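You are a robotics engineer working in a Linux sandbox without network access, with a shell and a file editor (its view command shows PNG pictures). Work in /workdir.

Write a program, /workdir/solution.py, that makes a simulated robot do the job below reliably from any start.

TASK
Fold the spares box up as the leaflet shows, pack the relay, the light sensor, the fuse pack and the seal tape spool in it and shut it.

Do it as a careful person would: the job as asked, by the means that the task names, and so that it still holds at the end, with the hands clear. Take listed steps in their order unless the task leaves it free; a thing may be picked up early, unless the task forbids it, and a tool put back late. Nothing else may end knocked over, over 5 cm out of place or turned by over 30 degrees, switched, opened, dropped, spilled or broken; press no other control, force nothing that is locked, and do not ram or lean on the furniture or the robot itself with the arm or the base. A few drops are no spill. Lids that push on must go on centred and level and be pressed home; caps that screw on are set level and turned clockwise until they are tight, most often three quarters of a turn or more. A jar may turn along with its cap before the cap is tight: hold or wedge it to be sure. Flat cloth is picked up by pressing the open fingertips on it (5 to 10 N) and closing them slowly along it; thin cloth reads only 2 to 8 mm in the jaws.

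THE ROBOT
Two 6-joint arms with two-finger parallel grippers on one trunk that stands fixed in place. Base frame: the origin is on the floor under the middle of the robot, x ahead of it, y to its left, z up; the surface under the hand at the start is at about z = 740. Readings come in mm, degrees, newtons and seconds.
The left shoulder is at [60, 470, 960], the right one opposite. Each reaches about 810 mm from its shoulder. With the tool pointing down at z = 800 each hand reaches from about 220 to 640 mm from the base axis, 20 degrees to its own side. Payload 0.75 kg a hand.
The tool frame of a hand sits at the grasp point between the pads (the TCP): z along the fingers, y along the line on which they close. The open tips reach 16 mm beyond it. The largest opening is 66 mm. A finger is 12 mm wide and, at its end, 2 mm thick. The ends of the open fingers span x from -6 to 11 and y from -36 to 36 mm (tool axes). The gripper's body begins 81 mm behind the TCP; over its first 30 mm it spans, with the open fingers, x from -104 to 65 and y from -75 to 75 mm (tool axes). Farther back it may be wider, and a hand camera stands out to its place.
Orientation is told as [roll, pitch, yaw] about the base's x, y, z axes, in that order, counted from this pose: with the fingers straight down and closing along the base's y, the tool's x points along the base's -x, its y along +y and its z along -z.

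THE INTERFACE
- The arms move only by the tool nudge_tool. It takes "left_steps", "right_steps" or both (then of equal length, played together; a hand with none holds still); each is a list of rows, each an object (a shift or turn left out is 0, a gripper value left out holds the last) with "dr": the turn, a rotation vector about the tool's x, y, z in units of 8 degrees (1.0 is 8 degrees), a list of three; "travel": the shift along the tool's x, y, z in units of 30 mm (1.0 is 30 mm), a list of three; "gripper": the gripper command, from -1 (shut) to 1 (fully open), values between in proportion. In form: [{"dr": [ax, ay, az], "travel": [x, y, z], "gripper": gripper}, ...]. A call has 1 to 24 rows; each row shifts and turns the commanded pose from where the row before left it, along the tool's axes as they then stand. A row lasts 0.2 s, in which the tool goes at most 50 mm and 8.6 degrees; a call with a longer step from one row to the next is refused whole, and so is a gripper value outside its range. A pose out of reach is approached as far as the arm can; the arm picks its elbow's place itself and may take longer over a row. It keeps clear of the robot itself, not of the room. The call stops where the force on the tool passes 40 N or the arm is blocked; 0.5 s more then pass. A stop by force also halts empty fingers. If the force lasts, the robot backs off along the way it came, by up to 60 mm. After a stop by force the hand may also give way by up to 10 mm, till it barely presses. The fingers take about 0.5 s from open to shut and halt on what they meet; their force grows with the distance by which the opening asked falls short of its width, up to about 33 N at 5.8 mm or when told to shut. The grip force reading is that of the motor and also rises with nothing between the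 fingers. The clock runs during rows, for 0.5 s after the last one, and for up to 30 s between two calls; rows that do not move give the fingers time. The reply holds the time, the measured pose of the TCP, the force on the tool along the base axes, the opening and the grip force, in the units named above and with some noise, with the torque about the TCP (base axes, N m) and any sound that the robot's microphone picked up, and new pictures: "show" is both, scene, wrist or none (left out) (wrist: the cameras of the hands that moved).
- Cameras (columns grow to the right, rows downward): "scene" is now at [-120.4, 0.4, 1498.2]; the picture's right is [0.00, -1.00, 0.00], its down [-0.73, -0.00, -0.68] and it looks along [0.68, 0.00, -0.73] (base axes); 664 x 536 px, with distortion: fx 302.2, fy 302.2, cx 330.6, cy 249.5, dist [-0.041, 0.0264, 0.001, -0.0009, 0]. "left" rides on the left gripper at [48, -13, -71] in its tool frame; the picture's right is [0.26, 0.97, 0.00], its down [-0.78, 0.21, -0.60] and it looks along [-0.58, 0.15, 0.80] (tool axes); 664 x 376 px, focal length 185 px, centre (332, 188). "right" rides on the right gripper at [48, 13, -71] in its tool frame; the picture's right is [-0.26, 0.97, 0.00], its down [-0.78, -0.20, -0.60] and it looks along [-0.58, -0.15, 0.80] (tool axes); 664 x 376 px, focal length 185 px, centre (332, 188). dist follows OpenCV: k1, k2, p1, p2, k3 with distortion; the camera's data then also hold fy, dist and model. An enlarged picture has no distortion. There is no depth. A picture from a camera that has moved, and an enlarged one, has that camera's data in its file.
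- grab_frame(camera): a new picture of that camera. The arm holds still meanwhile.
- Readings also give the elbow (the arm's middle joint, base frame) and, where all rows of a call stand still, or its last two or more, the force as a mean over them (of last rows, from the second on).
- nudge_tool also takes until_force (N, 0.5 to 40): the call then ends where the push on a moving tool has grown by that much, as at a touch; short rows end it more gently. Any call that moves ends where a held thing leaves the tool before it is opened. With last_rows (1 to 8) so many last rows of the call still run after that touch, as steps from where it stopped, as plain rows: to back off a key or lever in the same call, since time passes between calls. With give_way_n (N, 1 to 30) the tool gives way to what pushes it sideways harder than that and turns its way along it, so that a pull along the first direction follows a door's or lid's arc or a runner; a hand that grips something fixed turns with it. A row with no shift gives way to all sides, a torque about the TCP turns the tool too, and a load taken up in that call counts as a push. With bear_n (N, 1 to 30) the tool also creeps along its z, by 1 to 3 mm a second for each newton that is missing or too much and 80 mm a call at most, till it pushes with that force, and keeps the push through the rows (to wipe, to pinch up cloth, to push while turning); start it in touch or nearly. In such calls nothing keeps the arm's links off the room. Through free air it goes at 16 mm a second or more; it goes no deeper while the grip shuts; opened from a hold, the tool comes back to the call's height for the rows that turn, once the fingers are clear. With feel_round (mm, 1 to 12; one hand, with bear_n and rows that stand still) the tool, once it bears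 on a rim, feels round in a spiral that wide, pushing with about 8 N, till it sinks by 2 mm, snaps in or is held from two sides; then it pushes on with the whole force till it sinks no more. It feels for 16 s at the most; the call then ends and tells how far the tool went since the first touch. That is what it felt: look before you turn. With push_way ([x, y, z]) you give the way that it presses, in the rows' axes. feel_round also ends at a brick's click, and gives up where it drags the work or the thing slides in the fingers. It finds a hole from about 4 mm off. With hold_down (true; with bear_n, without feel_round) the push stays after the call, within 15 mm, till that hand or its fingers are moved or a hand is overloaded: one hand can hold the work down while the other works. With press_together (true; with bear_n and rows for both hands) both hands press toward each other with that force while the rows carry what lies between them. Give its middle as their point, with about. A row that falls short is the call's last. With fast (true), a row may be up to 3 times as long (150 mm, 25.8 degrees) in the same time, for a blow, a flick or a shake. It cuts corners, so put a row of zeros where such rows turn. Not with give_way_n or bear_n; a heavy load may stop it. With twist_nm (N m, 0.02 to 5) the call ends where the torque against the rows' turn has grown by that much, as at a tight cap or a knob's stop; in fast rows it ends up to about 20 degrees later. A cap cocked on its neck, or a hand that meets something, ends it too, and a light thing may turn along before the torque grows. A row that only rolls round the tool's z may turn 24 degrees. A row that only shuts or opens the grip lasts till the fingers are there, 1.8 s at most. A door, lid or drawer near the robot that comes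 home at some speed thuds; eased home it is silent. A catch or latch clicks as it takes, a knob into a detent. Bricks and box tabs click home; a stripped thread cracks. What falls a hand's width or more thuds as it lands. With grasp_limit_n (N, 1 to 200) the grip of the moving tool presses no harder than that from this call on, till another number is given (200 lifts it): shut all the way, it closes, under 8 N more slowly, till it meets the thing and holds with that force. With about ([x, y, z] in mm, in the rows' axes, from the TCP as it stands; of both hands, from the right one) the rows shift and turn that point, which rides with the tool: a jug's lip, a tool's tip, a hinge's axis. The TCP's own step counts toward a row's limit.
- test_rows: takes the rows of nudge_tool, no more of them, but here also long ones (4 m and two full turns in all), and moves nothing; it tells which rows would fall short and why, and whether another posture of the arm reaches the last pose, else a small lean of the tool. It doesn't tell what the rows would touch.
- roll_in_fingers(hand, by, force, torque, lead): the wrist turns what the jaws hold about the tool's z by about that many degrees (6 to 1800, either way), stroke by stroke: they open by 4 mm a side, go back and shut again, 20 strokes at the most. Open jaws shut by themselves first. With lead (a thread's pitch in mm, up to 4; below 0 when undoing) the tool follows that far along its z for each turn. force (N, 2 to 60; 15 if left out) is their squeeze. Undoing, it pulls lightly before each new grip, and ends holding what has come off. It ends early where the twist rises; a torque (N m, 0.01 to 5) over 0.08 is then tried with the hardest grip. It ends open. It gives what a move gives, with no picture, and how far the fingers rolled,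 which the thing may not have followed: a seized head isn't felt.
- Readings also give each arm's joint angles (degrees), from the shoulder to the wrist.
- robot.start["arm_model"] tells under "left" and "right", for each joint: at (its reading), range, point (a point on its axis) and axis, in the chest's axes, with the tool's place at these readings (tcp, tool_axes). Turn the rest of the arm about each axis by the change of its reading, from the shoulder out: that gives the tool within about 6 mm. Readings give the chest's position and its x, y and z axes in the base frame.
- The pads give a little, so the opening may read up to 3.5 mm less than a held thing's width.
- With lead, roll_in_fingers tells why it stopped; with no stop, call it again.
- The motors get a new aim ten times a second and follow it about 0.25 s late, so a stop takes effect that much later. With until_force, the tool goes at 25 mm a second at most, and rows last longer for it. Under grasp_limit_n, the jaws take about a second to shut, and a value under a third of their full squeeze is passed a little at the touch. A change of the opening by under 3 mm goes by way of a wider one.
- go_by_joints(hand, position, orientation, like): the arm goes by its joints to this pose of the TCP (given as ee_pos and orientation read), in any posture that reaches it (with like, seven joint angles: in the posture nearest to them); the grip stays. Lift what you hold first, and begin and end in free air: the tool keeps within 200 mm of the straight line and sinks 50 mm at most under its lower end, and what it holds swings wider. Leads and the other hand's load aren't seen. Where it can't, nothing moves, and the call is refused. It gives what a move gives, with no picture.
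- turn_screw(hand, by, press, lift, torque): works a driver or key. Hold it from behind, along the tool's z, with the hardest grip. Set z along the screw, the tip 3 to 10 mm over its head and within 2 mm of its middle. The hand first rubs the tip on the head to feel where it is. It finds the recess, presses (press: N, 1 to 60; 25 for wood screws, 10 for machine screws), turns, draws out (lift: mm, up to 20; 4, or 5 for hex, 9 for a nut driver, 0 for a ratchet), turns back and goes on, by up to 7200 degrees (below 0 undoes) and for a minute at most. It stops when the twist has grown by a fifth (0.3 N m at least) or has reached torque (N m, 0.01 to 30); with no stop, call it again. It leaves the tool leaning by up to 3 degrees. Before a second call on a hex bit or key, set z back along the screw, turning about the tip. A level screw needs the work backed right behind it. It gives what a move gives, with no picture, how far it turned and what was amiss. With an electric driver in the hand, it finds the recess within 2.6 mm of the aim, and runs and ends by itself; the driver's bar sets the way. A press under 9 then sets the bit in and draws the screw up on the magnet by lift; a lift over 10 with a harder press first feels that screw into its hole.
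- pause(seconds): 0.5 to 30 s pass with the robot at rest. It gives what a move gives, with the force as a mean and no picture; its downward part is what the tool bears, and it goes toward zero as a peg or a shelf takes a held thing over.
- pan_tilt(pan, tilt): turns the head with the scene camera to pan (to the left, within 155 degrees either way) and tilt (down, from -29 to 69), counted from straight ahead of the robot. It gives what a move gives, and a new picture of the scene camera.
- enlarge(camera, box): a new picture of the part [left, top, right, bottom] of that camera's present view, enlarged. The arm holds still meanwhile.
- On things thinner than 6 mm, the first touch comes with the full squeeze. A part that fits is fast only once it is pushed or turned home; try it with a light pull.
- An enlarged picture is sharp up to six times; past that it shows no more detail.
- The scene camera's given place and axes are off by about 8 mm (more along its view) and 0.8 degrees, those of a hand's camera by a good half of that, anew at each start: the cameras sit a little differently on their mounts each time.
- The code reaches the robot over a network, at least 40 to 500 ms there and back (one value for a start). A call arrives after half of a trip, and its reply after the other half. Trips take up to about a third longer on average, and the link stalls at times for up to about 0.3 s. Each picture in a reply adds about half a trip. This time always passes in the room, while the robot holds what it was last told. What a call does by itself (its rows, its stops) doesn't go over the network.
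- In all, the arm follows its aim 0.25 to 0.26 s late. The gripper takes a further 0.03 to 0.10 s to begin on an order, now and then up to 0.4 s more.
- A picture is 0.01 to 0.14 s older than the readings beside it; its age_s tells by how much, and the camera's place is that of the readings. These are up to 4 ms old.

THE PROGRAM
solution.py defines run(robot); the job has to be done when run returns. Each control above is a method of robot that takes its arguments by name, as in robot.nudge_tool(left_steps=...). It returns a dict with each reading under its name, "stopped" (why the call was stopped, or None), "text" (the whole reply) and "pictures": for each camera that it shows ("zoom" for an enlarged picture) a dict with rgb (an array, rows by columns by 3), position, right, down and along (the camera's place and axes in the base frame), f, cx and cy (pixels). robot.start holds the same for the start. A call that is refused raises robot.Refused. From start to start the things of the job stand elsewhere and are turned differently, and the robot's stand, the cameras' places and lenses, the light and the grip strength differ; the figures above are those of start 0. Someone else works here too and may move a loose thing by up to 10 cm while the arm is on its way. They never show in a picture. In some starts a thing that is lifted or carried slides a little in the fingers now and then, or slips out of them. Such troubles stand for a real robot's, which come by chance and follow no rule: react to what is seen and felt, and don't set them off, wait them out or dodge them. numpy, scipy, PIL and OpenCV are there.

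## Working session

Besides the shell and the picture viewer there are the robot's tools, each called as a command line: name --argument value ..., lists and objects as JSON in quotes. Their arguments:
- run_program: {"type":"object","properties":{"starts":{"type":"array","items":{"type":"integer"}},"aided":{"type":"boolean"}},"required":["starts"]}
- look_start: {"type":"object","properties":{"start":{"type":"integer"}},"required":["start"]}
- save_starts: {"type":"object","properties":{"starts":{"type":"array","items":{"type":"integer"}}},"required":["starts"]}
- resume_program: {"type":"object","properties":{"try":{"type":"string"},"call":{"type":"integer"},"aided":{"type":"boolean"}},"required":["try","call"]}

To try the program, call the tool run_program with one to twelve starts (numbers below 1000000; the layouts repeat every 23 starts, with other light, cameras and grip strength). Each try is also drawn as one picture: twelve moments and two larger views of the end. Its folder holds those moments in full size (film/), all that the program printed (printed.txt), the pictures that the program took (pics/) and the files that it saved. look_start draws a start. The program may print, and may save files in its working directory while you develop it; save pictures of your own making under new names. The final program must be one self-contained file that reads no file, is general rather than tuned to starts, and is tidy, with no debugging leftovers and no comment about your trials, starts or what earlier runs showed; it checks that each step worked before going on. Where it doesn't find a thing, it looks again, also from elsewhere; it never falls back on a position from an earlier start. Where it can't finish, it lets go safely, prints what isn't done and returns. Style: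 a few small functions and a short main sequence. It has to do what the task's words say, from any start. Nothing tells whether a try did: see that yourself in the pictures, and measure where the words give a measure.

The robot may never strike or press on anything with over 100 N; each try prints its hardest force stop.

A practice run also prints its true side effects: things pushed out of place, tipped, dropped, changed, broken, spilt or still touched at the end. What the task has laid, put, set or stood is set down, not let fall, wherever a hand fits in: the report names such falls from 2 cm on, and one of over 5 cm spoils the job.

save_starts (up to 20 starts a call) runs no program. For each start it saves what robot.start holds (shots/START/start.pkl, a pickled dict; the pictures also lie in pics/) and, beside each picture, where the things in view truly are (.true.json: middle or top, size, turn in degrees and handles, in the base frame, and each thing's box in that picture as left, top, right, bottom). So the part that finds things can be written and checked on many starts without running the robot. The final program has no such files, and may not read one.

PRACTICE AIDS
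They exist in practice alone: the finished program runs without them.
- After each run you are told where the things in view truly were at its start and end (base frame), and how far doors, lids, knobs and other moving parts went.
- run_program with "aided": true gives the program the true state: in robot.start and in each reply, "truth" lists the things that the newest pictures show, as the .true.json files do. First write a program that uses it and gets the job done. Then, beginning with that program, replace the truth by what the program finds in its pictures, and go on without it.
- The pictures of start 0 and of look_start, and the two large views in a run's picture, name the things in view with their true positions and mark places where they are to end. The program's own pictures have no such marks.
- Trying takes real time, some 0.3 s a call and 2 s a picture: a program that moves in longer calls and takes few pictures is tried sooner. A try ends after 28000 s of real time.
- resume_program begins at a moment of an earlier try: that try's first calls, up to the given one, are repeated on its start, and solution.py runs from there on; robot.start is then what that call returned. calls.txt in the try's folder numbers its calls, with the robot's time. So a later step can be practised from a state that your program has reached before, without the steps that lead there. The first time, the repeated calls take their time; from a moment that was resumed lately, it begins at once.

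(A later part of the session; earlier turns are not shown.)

```bash
cd /workdir && sed -n 420,880p src/c.py
```

```text
        job.call("pause", seconds=4)
        job.work(arm, pad(140, 1), pad(115), pad(95), pad(90, away=10))
        job.lift(arm, 70)
        job.lift(job.other(arm))

    def done():
        job.look(name, end + " side")
        return job.box.angles[name] > 78

    attempt(job, "turning in the " + name, act, done)


def under_front(job, angle, lift=0, radius=84, w=0, gap=0, u=0):
    """The pose of the finger under the strip that makes the front wall, raised by some angle."""
    tipped, tilt = turn(U, -angle), np.interp(angle, (0, 90), (35, 25))
    point = vec(u, -71.6, 1.5 + w) + tipped @ vec(0, -radius, -4)
    return job.box.pose(point, slant(tilt, 90), U, tipped @ UP * lift, gap, V)


def over_front(job, angle, gap, force):
    """The pose of the finger that rolls the inner wall over the top of the standing front wall."""
    tipped, tilt = turn(U, -angle), np.interp(angle, (30, 90, 120), (25, 5, 0))
    point = (vec(0, -71.6, 49.5) + turn(U, -min(angle * .8, 90)) @ UP * 6.8
             + tipped @ vec(0, -1.5 - 2 * max(0, tipped[2, 2]), 32))
    return job.box.pose(point, slant(tilt, 90), U, tipped @ V * force, gap, V, edge=5)


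def start_front(job):
    """Lift the box by a side, get a finger under the front strip and bend it up a little."""
    arm, holder = job.front, job.back
    side, under = partial(side_grip, job, holder, 1, -20, 25), partial(under_front, job, u=55)

    def act():
        take_wall(job, holder, side)
        job.hover(arm, under(0, radius=125, w=12), under(45), height=60)
        job.go(arm, under(0, radius=125, w=12), step=15)
        job.go(holder, side(w=62), step=8)
        job.go(arm, under(0, radius=86, w=12), step=8)
        job.move({arm: [under(18, 1)], holder: [side(force=6)]}, step=5)
        job.move({arm: [under(32, 3), under(45, 3)], holder: [side(force=8)] * 2}, step=6, rest=4)
        job.move({arm: [under(30), under(15), under(0, radius=92, w=8)], holder: [side(force=2)] * 3}, step=10)
        job.go(arm, under(0, radius=125, w=8))
        job.grip(holder, 40)
        job.lift(holder, 70)
        job.lift(arm)

    def done():
        job.look("front wall")
        return job.box.angles["front wall"] > 9

    attempt(job, "raising the front wall", act, done)


def behind_front(job, v, w, tilt, gap):
    """The pose in which the outer finger meets the outside of a half rolled front wall."""
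    return job.box.pose((0, v, w), slant(tilt, 90), U, gap=gap, finger=-V)


def roll_from_flat(job):
    """Raise the front strip and turn its end over and down into the tray."""
    arm, under, over = job.front, partial(under_front, job), partial(over_front, job)
    job.hover(arm, under(0, radius=125, w=8), under(85), over(135, 33, 0), height=60)
    job.go(arm, under(0, radius=125, w=8), under(0, radius=92, w=8))
    job.work(arm, under(15, 1), under(30, 2), under(45, 2), step=10)
    job.work(arm, under(65, 2, gap=50), step=6)
    job.trace(arm, [under(85, 2, gap=50), over(25, 50, 3), over(50, 50, 4), over(70, 50, 5), over(90, 50, 6)], 8, 15)
    job.trace(arm, [over(105, 46, 7), over(120, 39, 7), over(135, 33, 5)], 8, 10)


def roll_from_half(job):
    """Do the same with a strip that has been rolled before and has sprung back."""
    arm, behind, over = job.front, partial(behind_front, job), partial(over_front, job)
    job.hover(arm, behind(-125, 28, 35, 66), over(135, 33, 0), height=60)
    job.go(arm, behind(-125, 28, 35, 66), behind(-75, 36, 35, 66), behind(-74, 38, 15, 50), step=8)
    job.trace(arm, [over(120, 39, 4), over(135, 33, 5)], 8, 10)


def astride_front(job, u, v, w, force=0, gap=0):
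    """The pose in which the jaws straddle the rolled front wall from above."""
    return job.box.pose((u, v, w), DOWN, U, DOWN * force, gap)


def latch(job):
    """Ease one hand's pinch on the rolled wall and press the wall's top home with the other."""
    arm, front, clear = job.back, job.front, raised(job.back.goal, 70)

    def ridge(towards, w, force=0):
        return job.box.pose((58, -66, w), slant(40, towards), turn(UP, towards) @ -V, DOWN * force, edge=5)

    top = max((partial(ridge, towards) for towards in (180, 195, 210, 225)),
              key=lambda top: min(arm.plan([clear, top(75), top(52)])[0], 12))
    job.go(arm, raised(arm.goal, 0), clear, top(75), top(60), step=15)
    job.go(front, front.goal, rest=5, grasp_limit_n=6)
    #D note(job, 'loose%.1f/%.0f' % (job.gap(front), job.reply[front.name + '_finger_force']), front)
    job.go(arm, top(54, 2), top(52, 24), step=5, rest=10)
    #D note(job, 'top', arm)
    job.go(front, front.goal._replace(gap=66), rest=5, grasp_limit_n=200)
    #D note(job, 'open', arm)
    job.lift(front, 60)
    job.go(arm, top(54), top(80), clear, step=20)


def roll_front(job):
    """Raise the front wall, roll it over the ears and press its tabs into their slots."""
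    arm = job.front

    def act():
        hold(job, job.back, 0, 36, 43)
        if job.box.angles["inner wall"] < 25:
            roll_from_flat(job)
        else:
            roll_from_half(job)
        #D note(job, 'over', arm)
        job.work(arm, astride_front(job, -25, -62, 14, 3, 33), step=5)
        job.work(arm, astride_front(job, -25, -68.2, 12, 4, 0), step=5, rest=3)
        #D note(job, 'pinch%.0f' % job.gap(arm), arm)
        latch(job)

    def done():
        job.look(("front wall", "wall top", "inner wall"), "front wall")
        return job.clicks > 0 and job.box.angles["front wall"] > 82

    job.clicks = 0
    attempt(job, "locking the front wall", act, done)
    for name in "front wall", "wall top", "inner wall", "near front ear", "far front ear":
        job.box.angles[name] = 90.


# ---------------------------------------------------------------- packing

def locate(job, spare):
    """Where a spare lies; the hands' cameras look for it if the scene camera does not see it."""
    place = job.overview().find(spare)
    for arm in job.arms:
        for x, y in (330, 330), (520, 330), (420, 120):
            if place is None:
                job.travel(arm, Pose(vec(x, y * arm.side, TABLE + 170), leaning(0, -30 * arm.side), ZERO, 66))
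                place = job.wrist(arm)[0].find(spare)
                job.park()
    if place is None:
        raise Trouble("it is not to be seen")
    return place


def slot(job, spare):
    """u and v of a spare's place in the box."""
    return spare.slot[0] * job.front.side, spare.slot[1]


def carrying_path(job, arm, spare, place, tilt, towards, skew):
    """The poses from a spare on the table to its place in the box, low but for crossing the wall."""
    axes = turn(turn(UP, towards) @ U, skew) @ leaning(tilt, towards)
    pick = Pose(vec(*place[:2], TABLE + 8) - axes @ U * 5, axes)
    (u, v), way = slot(job, spare), job.inward(arm)

    def over(v, w):
        return job.box.pose((u, v, w), slant(tilt, 90 * way), -V * way, edge=5)

    if job.box.spot(place)[1] * way > -140:
        return [pick, raised(pick, 68), over(v, 76), over(v, 10)]
    return [pick, raised(pick, 32), over(-135 * way, 40), over(-125 * way, 76), over(v, 76), over(v, 10)]


def choose_grasp(job, spare, place):
    """The room that the handiest grasp leaves, its arm, and its tilt, bearing and skew."""
    def room(grasp):
        path = carrying_path(job, arm, spare, place, *grasp)
        return job.room(arm, raised(path[0], 70), *path)

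    def merit(grasp):
        tilt, towards, skew = grasp
        turning = max(0, abs(wrap(towards + 90 * arm.side)) - 90)
        return room(grasp) - abs(skew) / 2 - abs(tilt - 20) / 10 - turning / 30

    arm = job.arms[int(place[1] < job.box.place[1])]
    bearings = np.arange(0, 120, 30) * -arm.side if spare.width == 50 else (place[2], place[2] + 180)
    best = max(product((20, 10, 25, 0), bearings, (0, -8, 8, -16, 16)), key=merit)
    return room(best), arm, *best


def way_clear(job, spare, place, room):
    """The shift that brings a spare away from the tray's walls, or to where a hand has room for it."""
    spot, half = job.box.spot(place), vec(86.6, 68.2, 0)
    outside = spot - np.clip(spot, -half, half)
    if not outside.any():
        return job.box.axes @ (np.clip(spot, np.minimum(45 - half, 0), np.maximum(half - 45, 0)) - spot)
    if norm(outside) < 60 or choose_grasp(job, spare, place)[0] >= room:
        return job.box.axes @ outside * max(0, 60 / norm(outside) - 1)
    way = vec(450, 300 * np.sign(place[1]), 0) - vec(*place[:2], 0)
    return way * 70 / norm(way)


def drag(job, place, way):
    """Press the shut fingertips on a spare and draw it along."""
    def path(tilt):
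        axes = leaning(tilt, bearing(-way))
        top = Pose(vec(*place[:2], TABLE + 20) - axes @ U * 8, axes, DOWN * 6)
        end = top._replace(tip=top.tip + way, push=top.push + way * 2 / norm(way))
        return [raised(top, 70), raised(top, 12), top, end, raised(end, 70)]

    arm, tilt = max(product(job.arms, (15, 25, 5, 35, 45)), key=lambda pair: job.room(pair[0], *path(pair[1])))
    job.travel(arm, *path(tilt))
    job.go(arm, *path(tilt)[1:], step=8)
    job.park()


def hover_over(job, spare, place):
    """Bring a hand over a spare and look again from close by; returns the arm and the path into the box."""
    confirmed = False
    for _ in range(4):
        _, arm, tilt, towards, skew = choose_grasp(job, spare, place)
        path = carrying_path(job, arm, spare, place, tilt, towards, skew)
        job.hover(arm, path[0]._replace(gap=66), *path, height=70)
        if confirmed:
            return arm, path
        before, place = place, job.wrist(arm)[0].find(spare, near=place)
        if place is None:
            job.park()
            place = locate(job, spare)
            confirmed = norm(place[:2] - before[:2]) < 12
            continue
        askew = 0 if spare.width == 50 else wrap(2 * (place[2] - towards)) / 2
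        path = carrying_path(job, arm, spare, place, tilt, towards + askew, skew)
        if norm(place[:2] - before[:2]) < 12 and abs(askew) < 20 and arm.plan(path)[0] > 0:
            return arm, path
    raise Trouble("no grasp of it is found")


def take(job, spare, place):
    """Grip a spare; returns the arm and the path into the box."""
    gap = min(66, spare.width + 18) if norm(job.box.spot(place)) < 110 else 66
    arm, path = hover_over(job, spare, place)
    job.go(arm, raised(path[0], 60)._replace(gap=gap), path[0]._replace(gap=gap))
    if job.grip(arm, 0) < 15:
        raise Trouble("the jaws have missed it")
    return arm, path


def misplacement(job, spare):
    """How far a spare lies from its place, and how far it juts out of the room that wings and flap leave."""
    place = job.scene([job.box.point(u, v) for u in (-150, 120) for v in (-130, 130)]).find(spare)
    if place is None:
        return np.inf, np.inf
    middle = job.box.spot(place)
    u, v, _ = (middle + spare.shape @ turn(UP, place[2]).T @ job.box.axes).T
    return norm(middle[:2] - slot(job, spare)), np.max([abs(u) - 75, -48 - v, v - 72])


def pack(job, spare):
    """Pick up a spare and set it down in its place in the box; each try widens the allowances."""
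    tries, laid = 0, False

    def act():
        nonlocal laid
        place, laid = locate(job, spare), False
        way = way_clear(job, spare, place, room=3 * tries)
        if norm(way) > 20:
            drag(job, place, way)
            place = locate(job, spare)
        arm, path = take(job, spare, place)
        arm.loaded = True
        job.go(arm, *path[1:-1], step=15)
        job.go(arm, path[-1], step=8, rest=2)
        job.grip(arm, min(66, job.gap(arm) + 8))
        arm.loaded, laid = False, True
        job.lift(arm, 80)

    def done():
        nonlocal tries
        tries += 1
        job.look()
        distance, jut = misplacement(job, spare)
        return (laid or tries > 2) and max(distance - 18, jut) < 3 * (tries - 1)

    attempt(job, "packing the " + spare.name, act, done)


def pack_spares(job):
    job.station = *job.station[:2], 25
    for spare in SPARES:
        pack(job, spare)


def check_spares(job):
    """Pack anew any spare that has got into the lid's way."""
    slide(job)
    for spare in SPARES:
        if misplacement(job, spare)[1] > 3:
            pack(job, spare)


# ---------------------------------------------------------------- the lid

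def on_lid(point, wall, lid=0):
    """Where a point of the flat lid gets to when the back wall and the lid are turned up."""
    hinge, height = vec(0, 71.6, 1.5), V * 48
    return hinge + turn(U, wall) @ (height + turn(U, lid) @ (point - hinge - height))


def take_rim(job):
    take_wall(job, job.front, partial(rim_grip, job))
    job.go(job.front, rim_grip(job, force=10))


def start_lid(job):
    """Lift the lid by a wing, so that it stays a little off the table."""
    arm = job.back

    def wing(angle, gap=0):
        z = turn(U, .9 * angle) @ turn(V, -10) @ slant(35, -90)
        return job.box.pose(on_lid(vec(78, 195, 22), angle), z, V, gap=gap, edge=5)

    def act():
        take_rim(job)
        job.hover(arm, wing(0, 44), wing(55), height=60)
        job.go(arm, wing(0, 44))
        job.grip(arm, 0)
        job.go(arm, wing(15), wing(30), wing(45), wing(55), step=10, rest=5)
        job.go(arm, wing(40), wing(30), step=10)
        for hand in arm, job.front:
            job.grip(hand, 44)
            job.lift(hand)

    def done():
        job.look("back wall")
        return job.box.angles["back wall"] > 9

    attempt(job, "raising the back wall", act, done)


def lid_push(box, wall, lid, radius=100, force=0):
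    """The pose of the finger behind the lid when the back wall and the lid are turned up."""
    return box.pose(on_lid(vec(0, 119.6 + radius, -1.5), wall, lid), slant(40, -90),
                    push=turn(U, wall + lid) @ UP * force)


def swing_lid(job):
    """Push the lid up and most of the way over while the other hand keeps the box in place."""
    arm, front = job.back, job.front
    take_rim(job)
    push = partial(lid_push, job.box)
    job.hover(arm, push(7, 0, 195), push(20, 0, 118), push(90, 0), push(90, 90))
    job.go(arm, push(7, 0, 195), push(7, 0, 118), push(20, 0, 118))
    job.go(arm, push(40, 0, 120, 1), push(60, 0, 118, 1), push(80, 0, 110, 1), push(90, 0, force=2))
    job.go(arm, push(90, 15, force=3), *[push(90, lid, force=2) for lid in (30, 45, 57)], step=8)
    #D note(job, 'over', arm, True)
    job.grip(front, 22)
    clear = rim_grip(job, gap=22, back=50)
    job.go(front, clear, clear._replace(tip=clear.tip + job.box.axes @ vec(0, -70, 10)), step=10)
    job.box.angles.update({"back wall": 90., "lid": 55.})


def tuck_flap(job):
    """With one finger against the front wall, push the flap in over it with the other as the lid sinks."""
    arm, front, push = job.back, job.front, partial(lid_push, job.box)

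    def tuck(v, w):
        return job.box.pose((0, v, w), slant(62, 90), U, gap=42, finger=DOWN, edge=5)

    job.travel(front, tuck(-150, 90), tuck(-115, 45), tuck(-69, 45), tuck(-69, 25))
    job.look("lid")
    job.move({arm: [push(90, 70, force=2)], front: [tuck(-115, 45)]}, step=8)
    #D note(job, 'ready', arm, True)
    job.go(front, tuck(-85, 45), tuck(-69, 45), step=5)
    #D note(job, 'in', front, True)
    job.move({arm: [push(88, 81, force=4)], front: [tuck(-69, 25)]}, step=4, rest=2)
    #D note(job, 'down', arm, True); note(job, 'F', front)
    if job.tip(arm)[2] > push(90, 75).tip[2]:
        raise Trouble("the lid does not go down")
    job.move({arm: [push(88, 85, force=4)], front: [tuck(-100, 27)]}, step=5)
    #D note(job, 'out', arm, True)
    job.go(arm, push(90, 90, force=4), push(90, 90, force=8), step=5, rest=10)
    #D note(job, 'shut', arm, True)
    job.go(front, tuck(-140, 100), step=20)
    job.lift(arm, 90)


def look_at_lid(job):
    """Measure the lid, which may be shut or have sprung back; returns whether it is shut."""
    job.call("pause", seconds=12)
    view = job.scene([job.box.point(u, v, w) for u in (-170, 150) for v in (-170, 260) for w in (0, 130)])
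    job.box = view.fit_lid(job.box)
    job.look("flap")
    angles = job.box.angles
    return angles["back wall"] + angles["lid"] > 170 and angles["flap"] > 55


def press_shut(job):
    """Press the lid's front edge and the top of the front wall down flat."""
    def top(w, force=0):
        return job.box.pose((0, -65, w), DOWN, -V, DOWN * force, edge=5)

    job.approach(job.front, lambda: [top(62), top(52)], height=40)
    job.go(job.front, top(62), top(54, 2), top(52, 18), step=6, rest=10)
    #D note(job, 'home', job.front, True)
    job.lift(job.front)


def shut(job):
    """Swing the lid over, tuck its wings and flap in and press it home."""
    def act():
        swing_lid(job)
        tuck_flap(job)

    attempt(job, "shutting the lid", act, partial(look_at_lid, job))
    attempt(job, "pressing the lid home", partial(press_shut, job), partial(look_at_lid, job), placed=False)


# ---------------------------------------------------------------- the job

def folding_y(job):
    """A y for the box at which its front strip, and if possible its lid, are clear of the spares."""
    view, way = job.overview(), job.front.side
    places = [view.find(spare) for spare in SPARES]
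    ys = [place[1] * way for place in places if place is not None and abs(place[0] - 405) < 150]
    least, most = [y + 322 for y in ys if y < 0], [y - 232 for y in ys if y > 0]
    return way * np.clip(min([max([15] + least)] + most), -20, 50)


def fold_tray(job):
    """Stand up the sides, turn in the four ears and lock the front wall over the front two."""
    y = folding_y(job)
    ways = zip(*(side_creases(job, *end) for end in ENDS))
    near_first = handiest(job, (fold for pair in ways for fold in pair)).panel == "near side"
    first, second = ENDS if near_first else ENDS[::-1]
    fold_side(job, *first)
    job.station = 405 if near_first else max(430, job.table_edge + 155), y, 15
    fold_side(job, *second)
    job.station = 405, y, 15
    for way in 1, -1:
        for end, sign in ENDS:
            fold_ear(job, end, sign, way)
    start_front(job)
    roll_front(job)


def fold_lid(job):
    """Crease the wings and the flap while the table still backs the lid."""
    y = 150 * job.front.side
    for end, sign in ENDS:
        job.station = max(415, job.table_edge + 143) if end == "near" else 415, y, 20
        fold_lid_panel(job, Crease(end + " wing", job.back, vec(82 * sign, 205, 0), out=U * sign, width=40, along=-V,
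                                   lean=38, splay=12, top=160, wait=8, spot=(0, 150, 42)), least=87)
    fold_lid_panel(job, Crease("flap", job.back, vec(35, 252.7, 0), out=V, width=39, along=-U,
                               lean=22, splay=12, top=135, wait=2, spot=(-25, 150, 45)), least=68)
    job.station = 425, 10 if job.front.side > 0 else min(-10, job.table_side - 400), 30


def run(robot):
    job = Job(robot)
    try:
        calibrate(job)
        fold_tray(job)
        pack_spares(job)
        fold_lid(job)
        check_spares(job)
        start_lid(job)
        shut(job)
        print("The box is folded, packed and shut.")
    except (Unfinished, Trouble) as why:
        print(f"Not done: {why}, and the steps after it.")
```

```bash
cd /workdir && cat src/b.py; cat src/dev.py
```

```text
# ---------------------------------------------------------------- the box and the spares

def strip(v0, v1, half0, half1=None):
    """Corners of a panel that lies across the blank, its hinge first."""
    half1 = half1 or half0
    return [(-half0, v0), (half0, v0), (half1, v1), (-half1, v1)]


def blank_panels():
    """Each panel's parent and its corners on the flat blank, its hinge first."""
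    panels = {"floor": (None, strip(-71.6, 71.6, 86.6)),
              "front wall": ("floor", strip(-71.6, -119.6, 85.5)),
              "wall top": ("front wall", strip(-119.6, -126.4, 83.7)),
              "inner wall": ("wall top", strip(-126.4, -173.7, 83.7, 81)),
              "back wall": ("floor", strip(71.6, 119.6, 85.5)),
              "lid": ("back wall", strip(119.6, 252.7, 82)),
              "flap": ("lid", strip(252.7, 291.7, 76.8, 65.7))}
    for end, sign in ("near", 1), ("far", -1):
        side = end + " side"
        for name, parent, corners in (
                ("side", "floor", [(86.6, -68.2), (86.6, 68.2), (134.6, 68.2), (134.6, -68.2)]),
                ("front ear", side, [(132.5, -68.2), (90.5, -68.2), (90.5, -128.5), (122, -128.5), (132.5, -109.7)]),
                ("back ear", side, [(132.5, 68.2), (90.5, 68.2), (90.5, 123), (122, 123), (132.5, 103.4)]),
                ("wing", "lid", [(82, 245), (82, 126.4), (95, 132), (109, 148), (122, 171), (122, 229.7)])):
            panels[f"{end} {name}"] = parent, [(u * sign, v) for u, v in corners]
    return {name: (parent, np.array([(u, v, 1.5) for u, v in corners]))
            for name, (parent, corners) in panels.items()}


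def edges_of(corners):
    """Start, end and outward normal of each edge of a flat panel."""
    for a, b in zip(corners, np.roll(corners, -1, 0)):
        normal = np.cross(b - a, UP) / norm(b - a)
        yield a, b, normal * np.sign(normal @ (a - corners.mean(0)))


def on_blank(point):
    return any(cv2.pointPolygonTest(np.float32(corners[:, :2]), tuple(point[:2]), False) > 0
               for _, corners in PANELS.values())


PANELS = blank_panels()
HINGES = {name: np.cross(UP, next(edges_of(corners))[2]) for name, (_, corners) in PANELS.items()}
CUTS = {name: np.array([edge for edge in edges_of(corners) if not on_blank((edge[0] + edge[1]) / 2 + edge[2])])
        .reshape(-1, 3, 3) for name, (_, corners) in PANELS.items()}


class Box:
    """Where the box lies (x, y and the bearing of its v axis) and how far each fold is turned."""

    def __init__(self, place, angles=None):
        self.place = vec(*place[:2], wrap(place[2]))
        self.angles = dict(angles or dict.fromkeys(PANELS, 0.))
        self.origin = vec(*self.place[:2], TABLE)
        v = turn(UP, self.place[2]) @ U
        self.axes = np.stack([np.cross(v, UP) * -np.sign(v[1]), v, UP], 1)

    def point(self, u, v, w=0):
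        return self.origin + self.axes @ vec(u, v, w)

    def spot(self, place):
        """Box coordinates of a place on the table."""
        return (vec(*place[:2], TABLE) - self.origin) @ self.axes

    def panels(self):
        """For each panel the matrix and shift that take it from the flat blank into the room."""
        placed = {None: (self.axes, self.origin)}
        for name, (parent, corners) in PANELS.items():
            matrix, shift = placed[parent]
            folded = matrix @ turn(HINGES[name], self.angles[name])
            placed[name] = folded, shift + (matrix - folded) @ corners[0]
        del placed[None]
        return placed

    def pose(self, point, z, x=DOWN, push=ZERO, gap=0, finger=ZERO, edge=None):
        """The pose that puts the lower corner of the fingertips at a point in box coordinates.

        With finger, it is the inner face of the finger on that side; edge picks another spot
        along the fingertip's width.
        """
        axes = tool_axes(self.axes @ z, self.axes @ x)
        if edge is None:
            edge = 5 if abs(axes[2, 0]) < .1 else 11 if axes[2, 0] < 0 else -1
        offset = vec(edge, np.sign(axes[:, 1] @ self.axes @ finger) * gap / 2, 0)
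        return Pose(self.point(*point) - axes @ offset, axes, self.axes @ push, gap)

    def distance(self, other):
        """How far the blank's ends lie from those of another box."""
        return max(norm(self.point(0, v) - other.point(0, v)) for v in (-100, 200))


def block(length, width, height):
    return np.array([(x * length / 2, y * width / 2, z * height) for x in (-1, 1) for y in (-1, 1) for z in (0, 1)])


def disc(diameter, height):
    return np.array([turn(UP, a) @ vec(diameter / 2, 0, height) for a in range(0, 360, 15)])


# Hue range and shape of the coloured part, width in the jaws and place (u, v) in the box.
Spare = namedtuple("Spare", "name hues shape width slot")
SPARES = (Spare("relay", (10, 28), block(33, 27, 21), 27, (0, -19)),
          Spare("light sensor", (205, 235), block(45, 30, 18), 30, (-44, -12)),
          Spare("fuse pack", (115, 160), block(50, 32, 19), 32, (44, -13)),
          Spare("seal tape spool", (-12, 9), disc(50, 17), 50, (-6, 35)))


# ---------------------------------------------------------------- seeing

def best_fit(score, start, spread):
    """The values near start at which score is highest."""
    for scale in 1, .15:
        simplex = start + np.vstack([0 * spread, np.diag(spread * scale)])
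        start = minimize(lambda x: -score(x), start, method="Nelder-Mead",
                         options={"initial_simplex": simplex, "xatol": .1, "fatol": np.inf}).x
    return start


class View:
    """A picture, its camera's place and what its colours tell."""

    def __init__(self, picture, camera=None):
        self.position, self.axes = camera or (
            picture["position"], np.stack([picture[k] for k in ("right", "down", "along")], 1))
        self.focal, self.centre = picture["f"], vec(picture["cx"], picture["cy"])
        rgb = picture["rgb"].astype(np.float32)
        pale = rgb.min(2)
        rgb /= np.median(rgb[pale >= np.percentile(pale, 90)], 0)
        hue, self.saturation, self.value = cv2.split(cv2.cvtColor(rgb, cv2.COLOR_RGB2HSV))
        self.hue = (hue + 60) % 360 - 60
        self.warmth = cv2.GaussianBlur(rgb[..., 0] - rgb[..., 2], (0, 0), .8)
        # self.card is 1 on card, -1 on the table and 0 on anything else; self.cuts marks thin dark lines.
        card = np.clip((self.saturation - .18) / .1, -1, 1)
        other = (card > 0) & ((self.hue < 27) | (self.hue > 55))
        lit = np.clip((self.value - np.where(card > 0, .2, .42)) / .1, 0, 1)
        self.card = np.float32(np.where(other, 0, card) * lit)
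        self.shades = np.log(self.value[self.card > .5])
        around = cv2.morphologyEx(self.value, cv2.MORPH_CLOSE, np.ones((9, 9)))
        self.cuts = cv2.GaussianBlur((around - self.value) / (around + .2), (0, 0), 1.2) - .08

    def pixels(self, points, camera=None):
        position, axes = camera or (self.position, self.axes)
        seen = (points - position) @ axes
        return seen[..., :2] / np.maximum(seen[..., 2:], 1) * self.focal + self.centre

    def spot(self, pixel, height=0):
        """The point at a height above the table that a pixel shows."""
        ray = self.axes @ vec(*(pixel - self.centre) / self.focal, 1)
        return self.position + ray * (TABLE + height - self.position[2]) / ray[2]

    def fine(self, points):
        """Pixels in the sixteenths that OpenCV draws with."""
        return np.int32(np.round(self.pixels(points) * 16))

    def cover(self, solids):
        """The mask of the pixels that some convex solids cover."""
        mask = np.zeros(self.card.shape, np.uint8)
        for corners in solids:
            cv2.fillConvexPoly(mask, cv2.convexHull(self.fine(corners)), 1, shift=4)
        return mask

    def match(self, box):
        """How well a box's outline and its dark cut edges agree with the picture."""
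        slabs, lines = [], np.zeros(self.card.shape, np.uint8)
        for name, (matrix, shift) in box.panels().items():
            corners = PANELS[name][1] @ matrix.T + shift
            slabs.append(np.vstack([corners + matrix[:, 2] * 1.5, corners - matrix[:, 2] * 1.5]))
            cuts = CUTS[name] @ matrix.T
            facing = cuts[:, 2] @ (self.position - corners[0]) > .2 * norm(self.position - corners[0])
            cv2.polylines(lines, list(self.fine(cuts[facing, :2] + shift)), False, 1, shift=4)
        return np.vdot(self.card, self.cover(slabs)) + 12 * np.vdot(self.cuts, lines)

    def shading(self, box):
        """How well the card's brightness is explained by giving each panel one shade."""
        faces = [PANELS[name][1] @ matrix.T + shift for name, (matrix, shift) in box.panels().items()]
        labels = np.zeros(self.card.shape, np.uint8)
        for i in np.argsort([face.mean(0) @ vec(-.1, 0, 1) for face in faces]):
            cv2.fillConvexPoly(labels, self.fine(faces[i]), int(i + 1), shift=4)
        labels = labels[self.card > .5]
        return (np.bincount(labels, self.shades) ** 2 / np.maximum(np.bincount(labels), 1)).sum()

    def likeness(self, box):
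        return self.match(box) + self.shading(box)

    def fit_place(self, box, spread):
        place = best_fit(lambda x: self.match(Box(x, box.angles)), box.place, vec(1, 1, .35) * spread)
        return Box(place, box.angles)

    def fit_folds(self, box, names):
        """The box with the named folds turned alike to where they match best."""
        def turned(angle):
            return Box(box.place, {**box.angles, **dict.fromkeys(names, angle)})
        rough = max(range(-45 if "ear" in names[0] else 0, 150, 3), key=lambda a: self.likeness(turned(a)))
        return max([box] + [turned(rough + d) for d in range(-2, 3)], key=self.likeness)

    def fit_lid(self, box):
        """The box with its place, back wall and lid fitted together, from open to shut."""
        def posed(x):
            return Box(x[:3], {**box.angles, "back wall": x[3], "lid": x[4]})
        return max((posed(best_fit(lambda x: self.match(posed(x)), vec(*box.place, *angles), vec(12, 12, 5, 10, 10)))
                    for angles in ((90, 90), (70, 70), (45, 45), (15, 0))), key=self.likeness)

    def fit_box(self, box, folds=()):
        """The box as this picture shows it; folds are groups of panels that may have turned."""
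        for names in folds:
            box = self.fit_folds(box, names)
        box = self.fit_place(box, 12)
        for names in folds:
            box = self.fit_folds(box, names)
        return self.fit_place(box, 2) if folds else box

    def agreement(self, box):
        """The share of the box's plainly seen outline area that is card in the picture."""
        mask = self.cover(PANELS[name][1] @ matrix.T + shift for name, (matrix, shift) in box.panels().items())
        return np.vdot(self.card > 0, mask * 1.) / max(np.vdot(np.abs(self.card) > 0, mask * 1.), mask.sum() / 3, 1)

    def blobs(self, hues):
        """Convex masks of the patches in a range of hues; near the card's hue they have to be more vivid."""
        vivid = self.saturation > np.interp(self.hue, (21, 25, 60, 100), (.3, .5, .5, .25))
        colour = (self.hue > hues[0]) & (self.hue < hues[1]) & (self.value > .2) & vivid
        colour = cv2.morphologyEx(np.uint8(colour), cv2.MORPH_CLOSE, np.ones((5, 5)))
        hulls = map(cv2.convexHull, cv2.findContours(colour, cv2.RETR_EXTERNAL, cv2.CHAIN_APPROX_SIMPLE)[0])
        return [cv2.fillConvexPoly(np.zeros_like(colour), hull, 1) for hull in hulls if cv2.contourArea(hull) > 30]

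    def find(self, spare, near=None):
        """x, y and bearing of a spare on the table or in the box, or None."""
        ground = np.where(self.saturation > .2, (abs(self.hue - 40) < 15) & (self.value > .12), self.value > .3)
        best, found = .15, None
        for blob in self.blobs(spare.hues):
            spot = self.spot(np.argwhere(blob).mean(0)[::-1], 12)
            if 180 < spot[0] < 800 and abs(spot[1]) < 560 and (near is None or norm(spot[:2] - near[:2]) < 130):
                size = blob.sum() / max(self.cover([spare.shape + vec(*spot[:2], TABLE)]).sum(), 1)
                around = ground[cv2.dilate(blob, np.ones((13, 13))) > blob].mean()
                cut_off = blob.sum() > blob[1:-1, 1:-1].sum()
                merit = min(size, 1 / size) * min(around / .6, 1) / (3 if cut_off else 1)
                if merit > best:
                    best, found = merit, (blob, spot)
        return found and self.fit_spare(spare, *found)

    def fit_spare(self, spare, blob, spot):
        evidence = cv2.GaussianBlur(np.float32(np.where(blob, 1, -np.clip(self.value * 3, .3, 1))), (0, 0), 1)

        def score(x):
            return np.vdot(evidence, self.cover([spare.shape @ turn(UP, x[2]).T + vec(*x[:2], TABLE)]))
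        return max((best_fit(score, vec(*spot[:2], angle), vec(4, 4, 20)) for angle in (0, 45, 90, 135)), key=score)

    def bright(self, xs, ys):
        """Whether the points of a grid at the table's height are as bright as the table."""
        column, row = self.pixels(np.array([[(x, y, TABLE) for y in ys] for x in xs], float)).transpose(2, 0, 1)
        return map_coordinates(self.value, [row, column], order=1, mode="nearest") > .45

    def table_edges(self):
        """The least x at which the table is seen right across the middle, and the y of its left edge."""
        near = self.bright(range(150, 400), range(-200, 201, 10)).mean(1) > .9
        beyond = self.bright(range(350, 600, 5), range(300, 520)).mean(0) < .4
        return 150 + np.argmax(near), 300 + np.argmax(np.r_[beyond, True])

    def aim(self, box):
        """Turn the camera till the box's outline roughly matches the picture."""
        axes = self.axes

        def score(x):
            self.axes = axes @ turn(x)
            return self.match(box)
        self.axes = axes @ turn(best_fit(score, ZERO, vec(4, 4, 4)))

    def edges_near(self, pixels, across, reach):
        """Where card gives way to table on lines across some pixels, and which of these finds are clear."""
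        def sample(image, at):
            return map_coordinates(image, [at[..., 1], at[..., 0]], order=1, mode="nearest")

        offsets = np.arange(-reach - 2, reach + 2.1, .5)
        profile = sample(self.warmth, pixels[:, None] + offsets[:, None] * across[:, None])
        drop = profile[:, :-4] - profile[:, 4:]
        peak = drop[:, 1:-1].argmax(1) + 1
        before, top, after = (drop[np.arange(len(drop)), peak + d] for d in (-1, 0, 1))
        fraction = np.clip((before - after) / np.minimum(before - 2 * top + after, -1e-6) / 2, -1, 1)
        edge = pixels + (offsets[peak + 2] + fraction / 2)[:, None] * across
        unhidden = sample(self.value, edge + 7 * across) > .7 * sample(self.value, edge - 3 * across)
        inside = (edge > 3).all(1) & (edge < np.subtract(self.warmth.shape[::-1], 4)).all(1)
        return edge, (top > .06) & unhidden & inside

    def fit_blank(self, box):
        """The camera's place that fits the flat blank's edges in the picture, and its covariance.

        Returns None if too little of the outline is found.
        """
        points, normals = BLANK_RIM @ box.axes.T + box.origin, BLANK_NORMALS @ box.axes.T

        def seen(x, points):
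            return self.pixels(points, shifted(self.position, self.axes, x))

        def misses(y):
            return np.r_[((seen(y, points) - edge) * across).sum(1)[good], (y - x) * .02]

        x = np.zeros(6)
        for reach in 30, 15, 8, 4, 3:
            start = seen(x, points)
            across = (seen(x, points + np.cross(normals, UP)) - start) @ vec((0, -1), (1, 0))
            across *= np.sign(((seen(x, points + normals) - start) * across).sum(1))[:, None]
            across /= norm(across, axis=1)[:, None] + 1e-9
            edge, good = self.edges_near(start, across, reach)
            if good.sum() < 70:
                return None
            fit = least_squares(misses, x, loss="cauchy", f_scale=reach / 6)
            x = fit.x
        if (np.abs(fit.fun[:-6]) < 1).mean() < .8:
            return None
        return shifted(self.position, self.axes, x), np.linalg.inv(fit.jac.T @ fit.jac)


def shifted(position, axes, x):
    """A camera shifted along and turned about its own axes; a unit of turn is 1 mm at 300 mm."""
    return position + axes @ x[:3], axes @ turn(np.degrees(x[3:] / 300))


def blank_rim():
    """Points on the upper edge of the flat blank's outline, and its outward normals there."""
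    rim = [(a + (b - a) * s / norm(b - a) + UP * 1.5, normal)
           for name, cuts in CUTS.items() for a, b, normal in cuts
           if not on_blank((a + b) / 2 + 8 * normal) and not ("wing" in name and min(a[1], b[1]) < 170)
           for s in np.arange(3, norm(b - a) - 2.9, 4)]
    return np.array([(p, n) for p, n in rim if not (p[1] < -170 and 28 < abs(p[0]) < 67)]).transpose(1, 0, 2)


BLANK_RIM, BLANK_NORMALS = blank_rim()


# ---- dev hooks
import pickle, builtins, base64, time, traceback
np.set_printoptions(precision=1, suppress=True, linewidth=200)
class Counting:
    def __init__(s, robot, n): s.r=robot; s.n=n; s.start=robot.start; s.Refused=robot.Refused; s.truth=robot.start.get('truth'); s.t=0
    def __getattr__(s, k):
        def f(**a):
            s.n+=1; r=getattr(s.r,k)(**a); s.truth=r.get('truth',s.truth); s.t=r.get('t',s.t)
            if k in('enlarge','grab_frame'): s.pic=next(iter(r['pictures'].values())); s.picn=s.n
            for l in r['text'].split('\n'):
                if l.startswith('heard'): (LOG.append if 'click' in l else print)(f' {l}')
            return r
        return f
def truth(job):
    T={t['name'].replace('spares box ',''):t for t in job.robot.truth or []}; b=T.get('spares box')
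    if not b: return None
    near='right' if job.box.place[2]<0 else 'left'; A={}
    for n,t in T.items():
        if 'now' in t:
            n=n.replace('lid wing','wing').replace('lid flap','flap').replace(near,'near').replace('left','far').replace('right','far'); A[n]=t['now']
    return vec(*b['centre'][:2],wrap(b['yaw']+90)),A,b['tilt'],T
def short(n): return ''.join(w[0] for w in n.split()) if ' ' in n else n[:2]
def state(job):
    T=truth(job)
    if not T: return ''
    old=getattr(job,'old',{}); job.old={**old,**{n:a for n,a in T[1].items() if abs(a-old.get(n,0))>1.5}}
    return ' '.join(f'{short(n)}:{a:.0f}' for n,a in sorted(T[1].items()) if abs(a-old.get(n,0))>1.5)+(f' tilt{T[2]}' if T[2] else '')
_look=Job.look
def look(job,*folds):
    b0=job.box; d=_look(job,*folds); T=truth(job); b=job.box; o=''
    pickle.dump(dict(pic={k:v for k,v in job.robot.pic.items() if k!='rgb'},n=job.robot.picn,camera=job.camera,before=(b0.place,b0.angles),after=(b.place,b.angles),folds=folds,truth=T and T[:3],off=getattr(job,'off',0)),open('looks.pkl','ab'))
    if T and hasattr(job,'off'):
        e=b.place-T[0]-job.off
        if norm(e[:2])>2 or abs(e[2])>1: o+=f' ERR{e}'
        o+=''.join(f' {short(n)}?{b.angles[n]:.0f}/{T[1][n]:.0f}' for f in folds for n in([f] if isinstance(f,str) else f) if n in T[1] and abs(b.angles[n]-T[1][n])>4)
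    if d>4: o+=f' moved{d:.0f}'
    if d>35 and hasattr(job,'off'): print('moved',round(d))
    if not T: o+=''.join(f' {short(f)}={b.angles[f]:.0f}' for f in folds if isinstance(f,str))
    LOG.append(o+(' '+state(job) if folds else '')); return d
Job.look=look
LOG=[]
_print=print
def flush():
    o=' '.join(''.join(LOG).split()); LOG.clear()
    if o: open('log.txt','a').write(o+'\n')
    if o and RESUME: _print(o)
def print(*a):
    LOG.append(' ['+' '.join(map(str,a))+']')
    if not RESUME: _print(ROBOT[0].n,*a)
ROBOT=[0]
def note(job,tag,arm=None,box=False):
    o=f' |{tag}'; T=truth(job)
    if box and T: e=T[0]+getattr(job,'off',0)-job.box.place; o+=" B%d,%d,%d"%(*(job.box.axes.T@vec(*e[:2],0))[:2].round(),round(e[2]))
    if arm: o+=" e%d,%d,%d F%d,%d,%d"%(*(job.box.axes.T@(job.tip(arm)-arm.goal.tip)).round(),*(job.box.axes.T@job.reply[arm.name+'_contact_force']).round())
    LOG.append(o+' '+state(job))
_attempt=attempt
def attempt(job,what,act,done,**k):
    flush(); LOG.append(f'{job.robot.n} {what.replace("the ","")}:')
    if job.box: pickle.dump(dict(n=job.robot.n,what=what,job={k:v for k,v in job.__dict__.items() if k not in('robot','reply','wide','arms','box')},box=(job.box.place,job.box.angles),arms=[{k:tuple(v) if k in('goal','rest') else v for k,v in a.__dict__.items()} for a in job.arms]),open('states.pkl','ab'))
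    _attempt(job,what,act,done,**({**k,'tries':TRIES} if TRIES else k))
    if what=='finding the blank':
        T=truth(job); job.off=job.box.place-T[0] if T else 0; LOG.append(f' {job.box.place} off{job.off} edge{job.table_edge},{job.table_side}')
    if STOP and STOP in what: raise Unfinished('dev stop')
def restore(robot,S):
    job=Job.__new__(Job); job.station=(405,15); job.table_side=413; Hands.__init__(job,robot); robot.n=S['n']; job.__dict__.update(S['job']); job.box=Box(*S['box']); job.wide=View.__new__(View); job.wide.__dict__.update(S['job']['wide_']); job.wide.card=np.zeros((536,664))
    for a,d in zip(job.arms,S['arms']): a.__dict__.update({k:Pose(*v) if k in('goal','rest') else v for k,v in d.items()})
    return job
_init=Job.__init__
def init(job,robot): _init(job,robot); job.wide_={k:getattr(job.wide,k) for k in('position','axes','focal','centre')}
Job.__init__=init
_fit_arms=fit_arms
def fit_arms(job,shots):
    k=[0]; f=View.fit_blank
    def g(v,b): r=f(v,b); k[0]+=r is not None; return r
    View.fit_blank=g
    try: _fit_arms(job,shots)
    finally: View.fit_blank=f; LOG.append(f' {k[0]}/{len(shots)}')
_dts=misplacement
def misplacement(job,sp): d=_dts(job,sp); LOG.append(f' d{d[0]:.0f}j{d[1]:.0f}'); return d
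def spoil(job,spare,u,v,w=76):
    place=locate(job,spare); arm,path=take(job,spare,place); end=path[-2]._replace(tip=path[-2].tip+job.box.axes@(vec(u,v,0)-vec(*slot(job,spare),0)))
    job.go(arm,*path[1:-2],end,step=15); job.go(arm,raised(end,w-76)); job.grip(arm,min(66,job.gap(arm)+10)); job.lift(arm,40); job.park(); job.look(); print('spoilt',spare.name,job.box.spot(locate(job,spare)))
_drag=drag
def drag(job,place,way): _drag(job,place,way); LOG.append(f' drag{job.box.spot(place)[:2]}by{(way@job.box.axes)[:2]}')
_take=take
def take(job,spare,place): r=_take(job,spare,place); LOG.append(f' take{job.box.spot(r[1][0].tip)[:2]}g{job.gap(r[0]):.0f}'); return r
TRIES=0; STOP=None; RESUME=None
_run=run
def run(robot):
    robot=ROBOT[0]=Counting(robot,0); t=time.time()
    try:
        if RESUME: 
            try: steps(restore(robot,RESUME))
            except (Unfinished,Trouble) as why: print('Not done',why)
        else: _run(robot)
    except Exception: flush(); _print(traceback.format_exc()[-900:])
    flush(); _print(robot.n,'calls',int(robot.t),'s')
```

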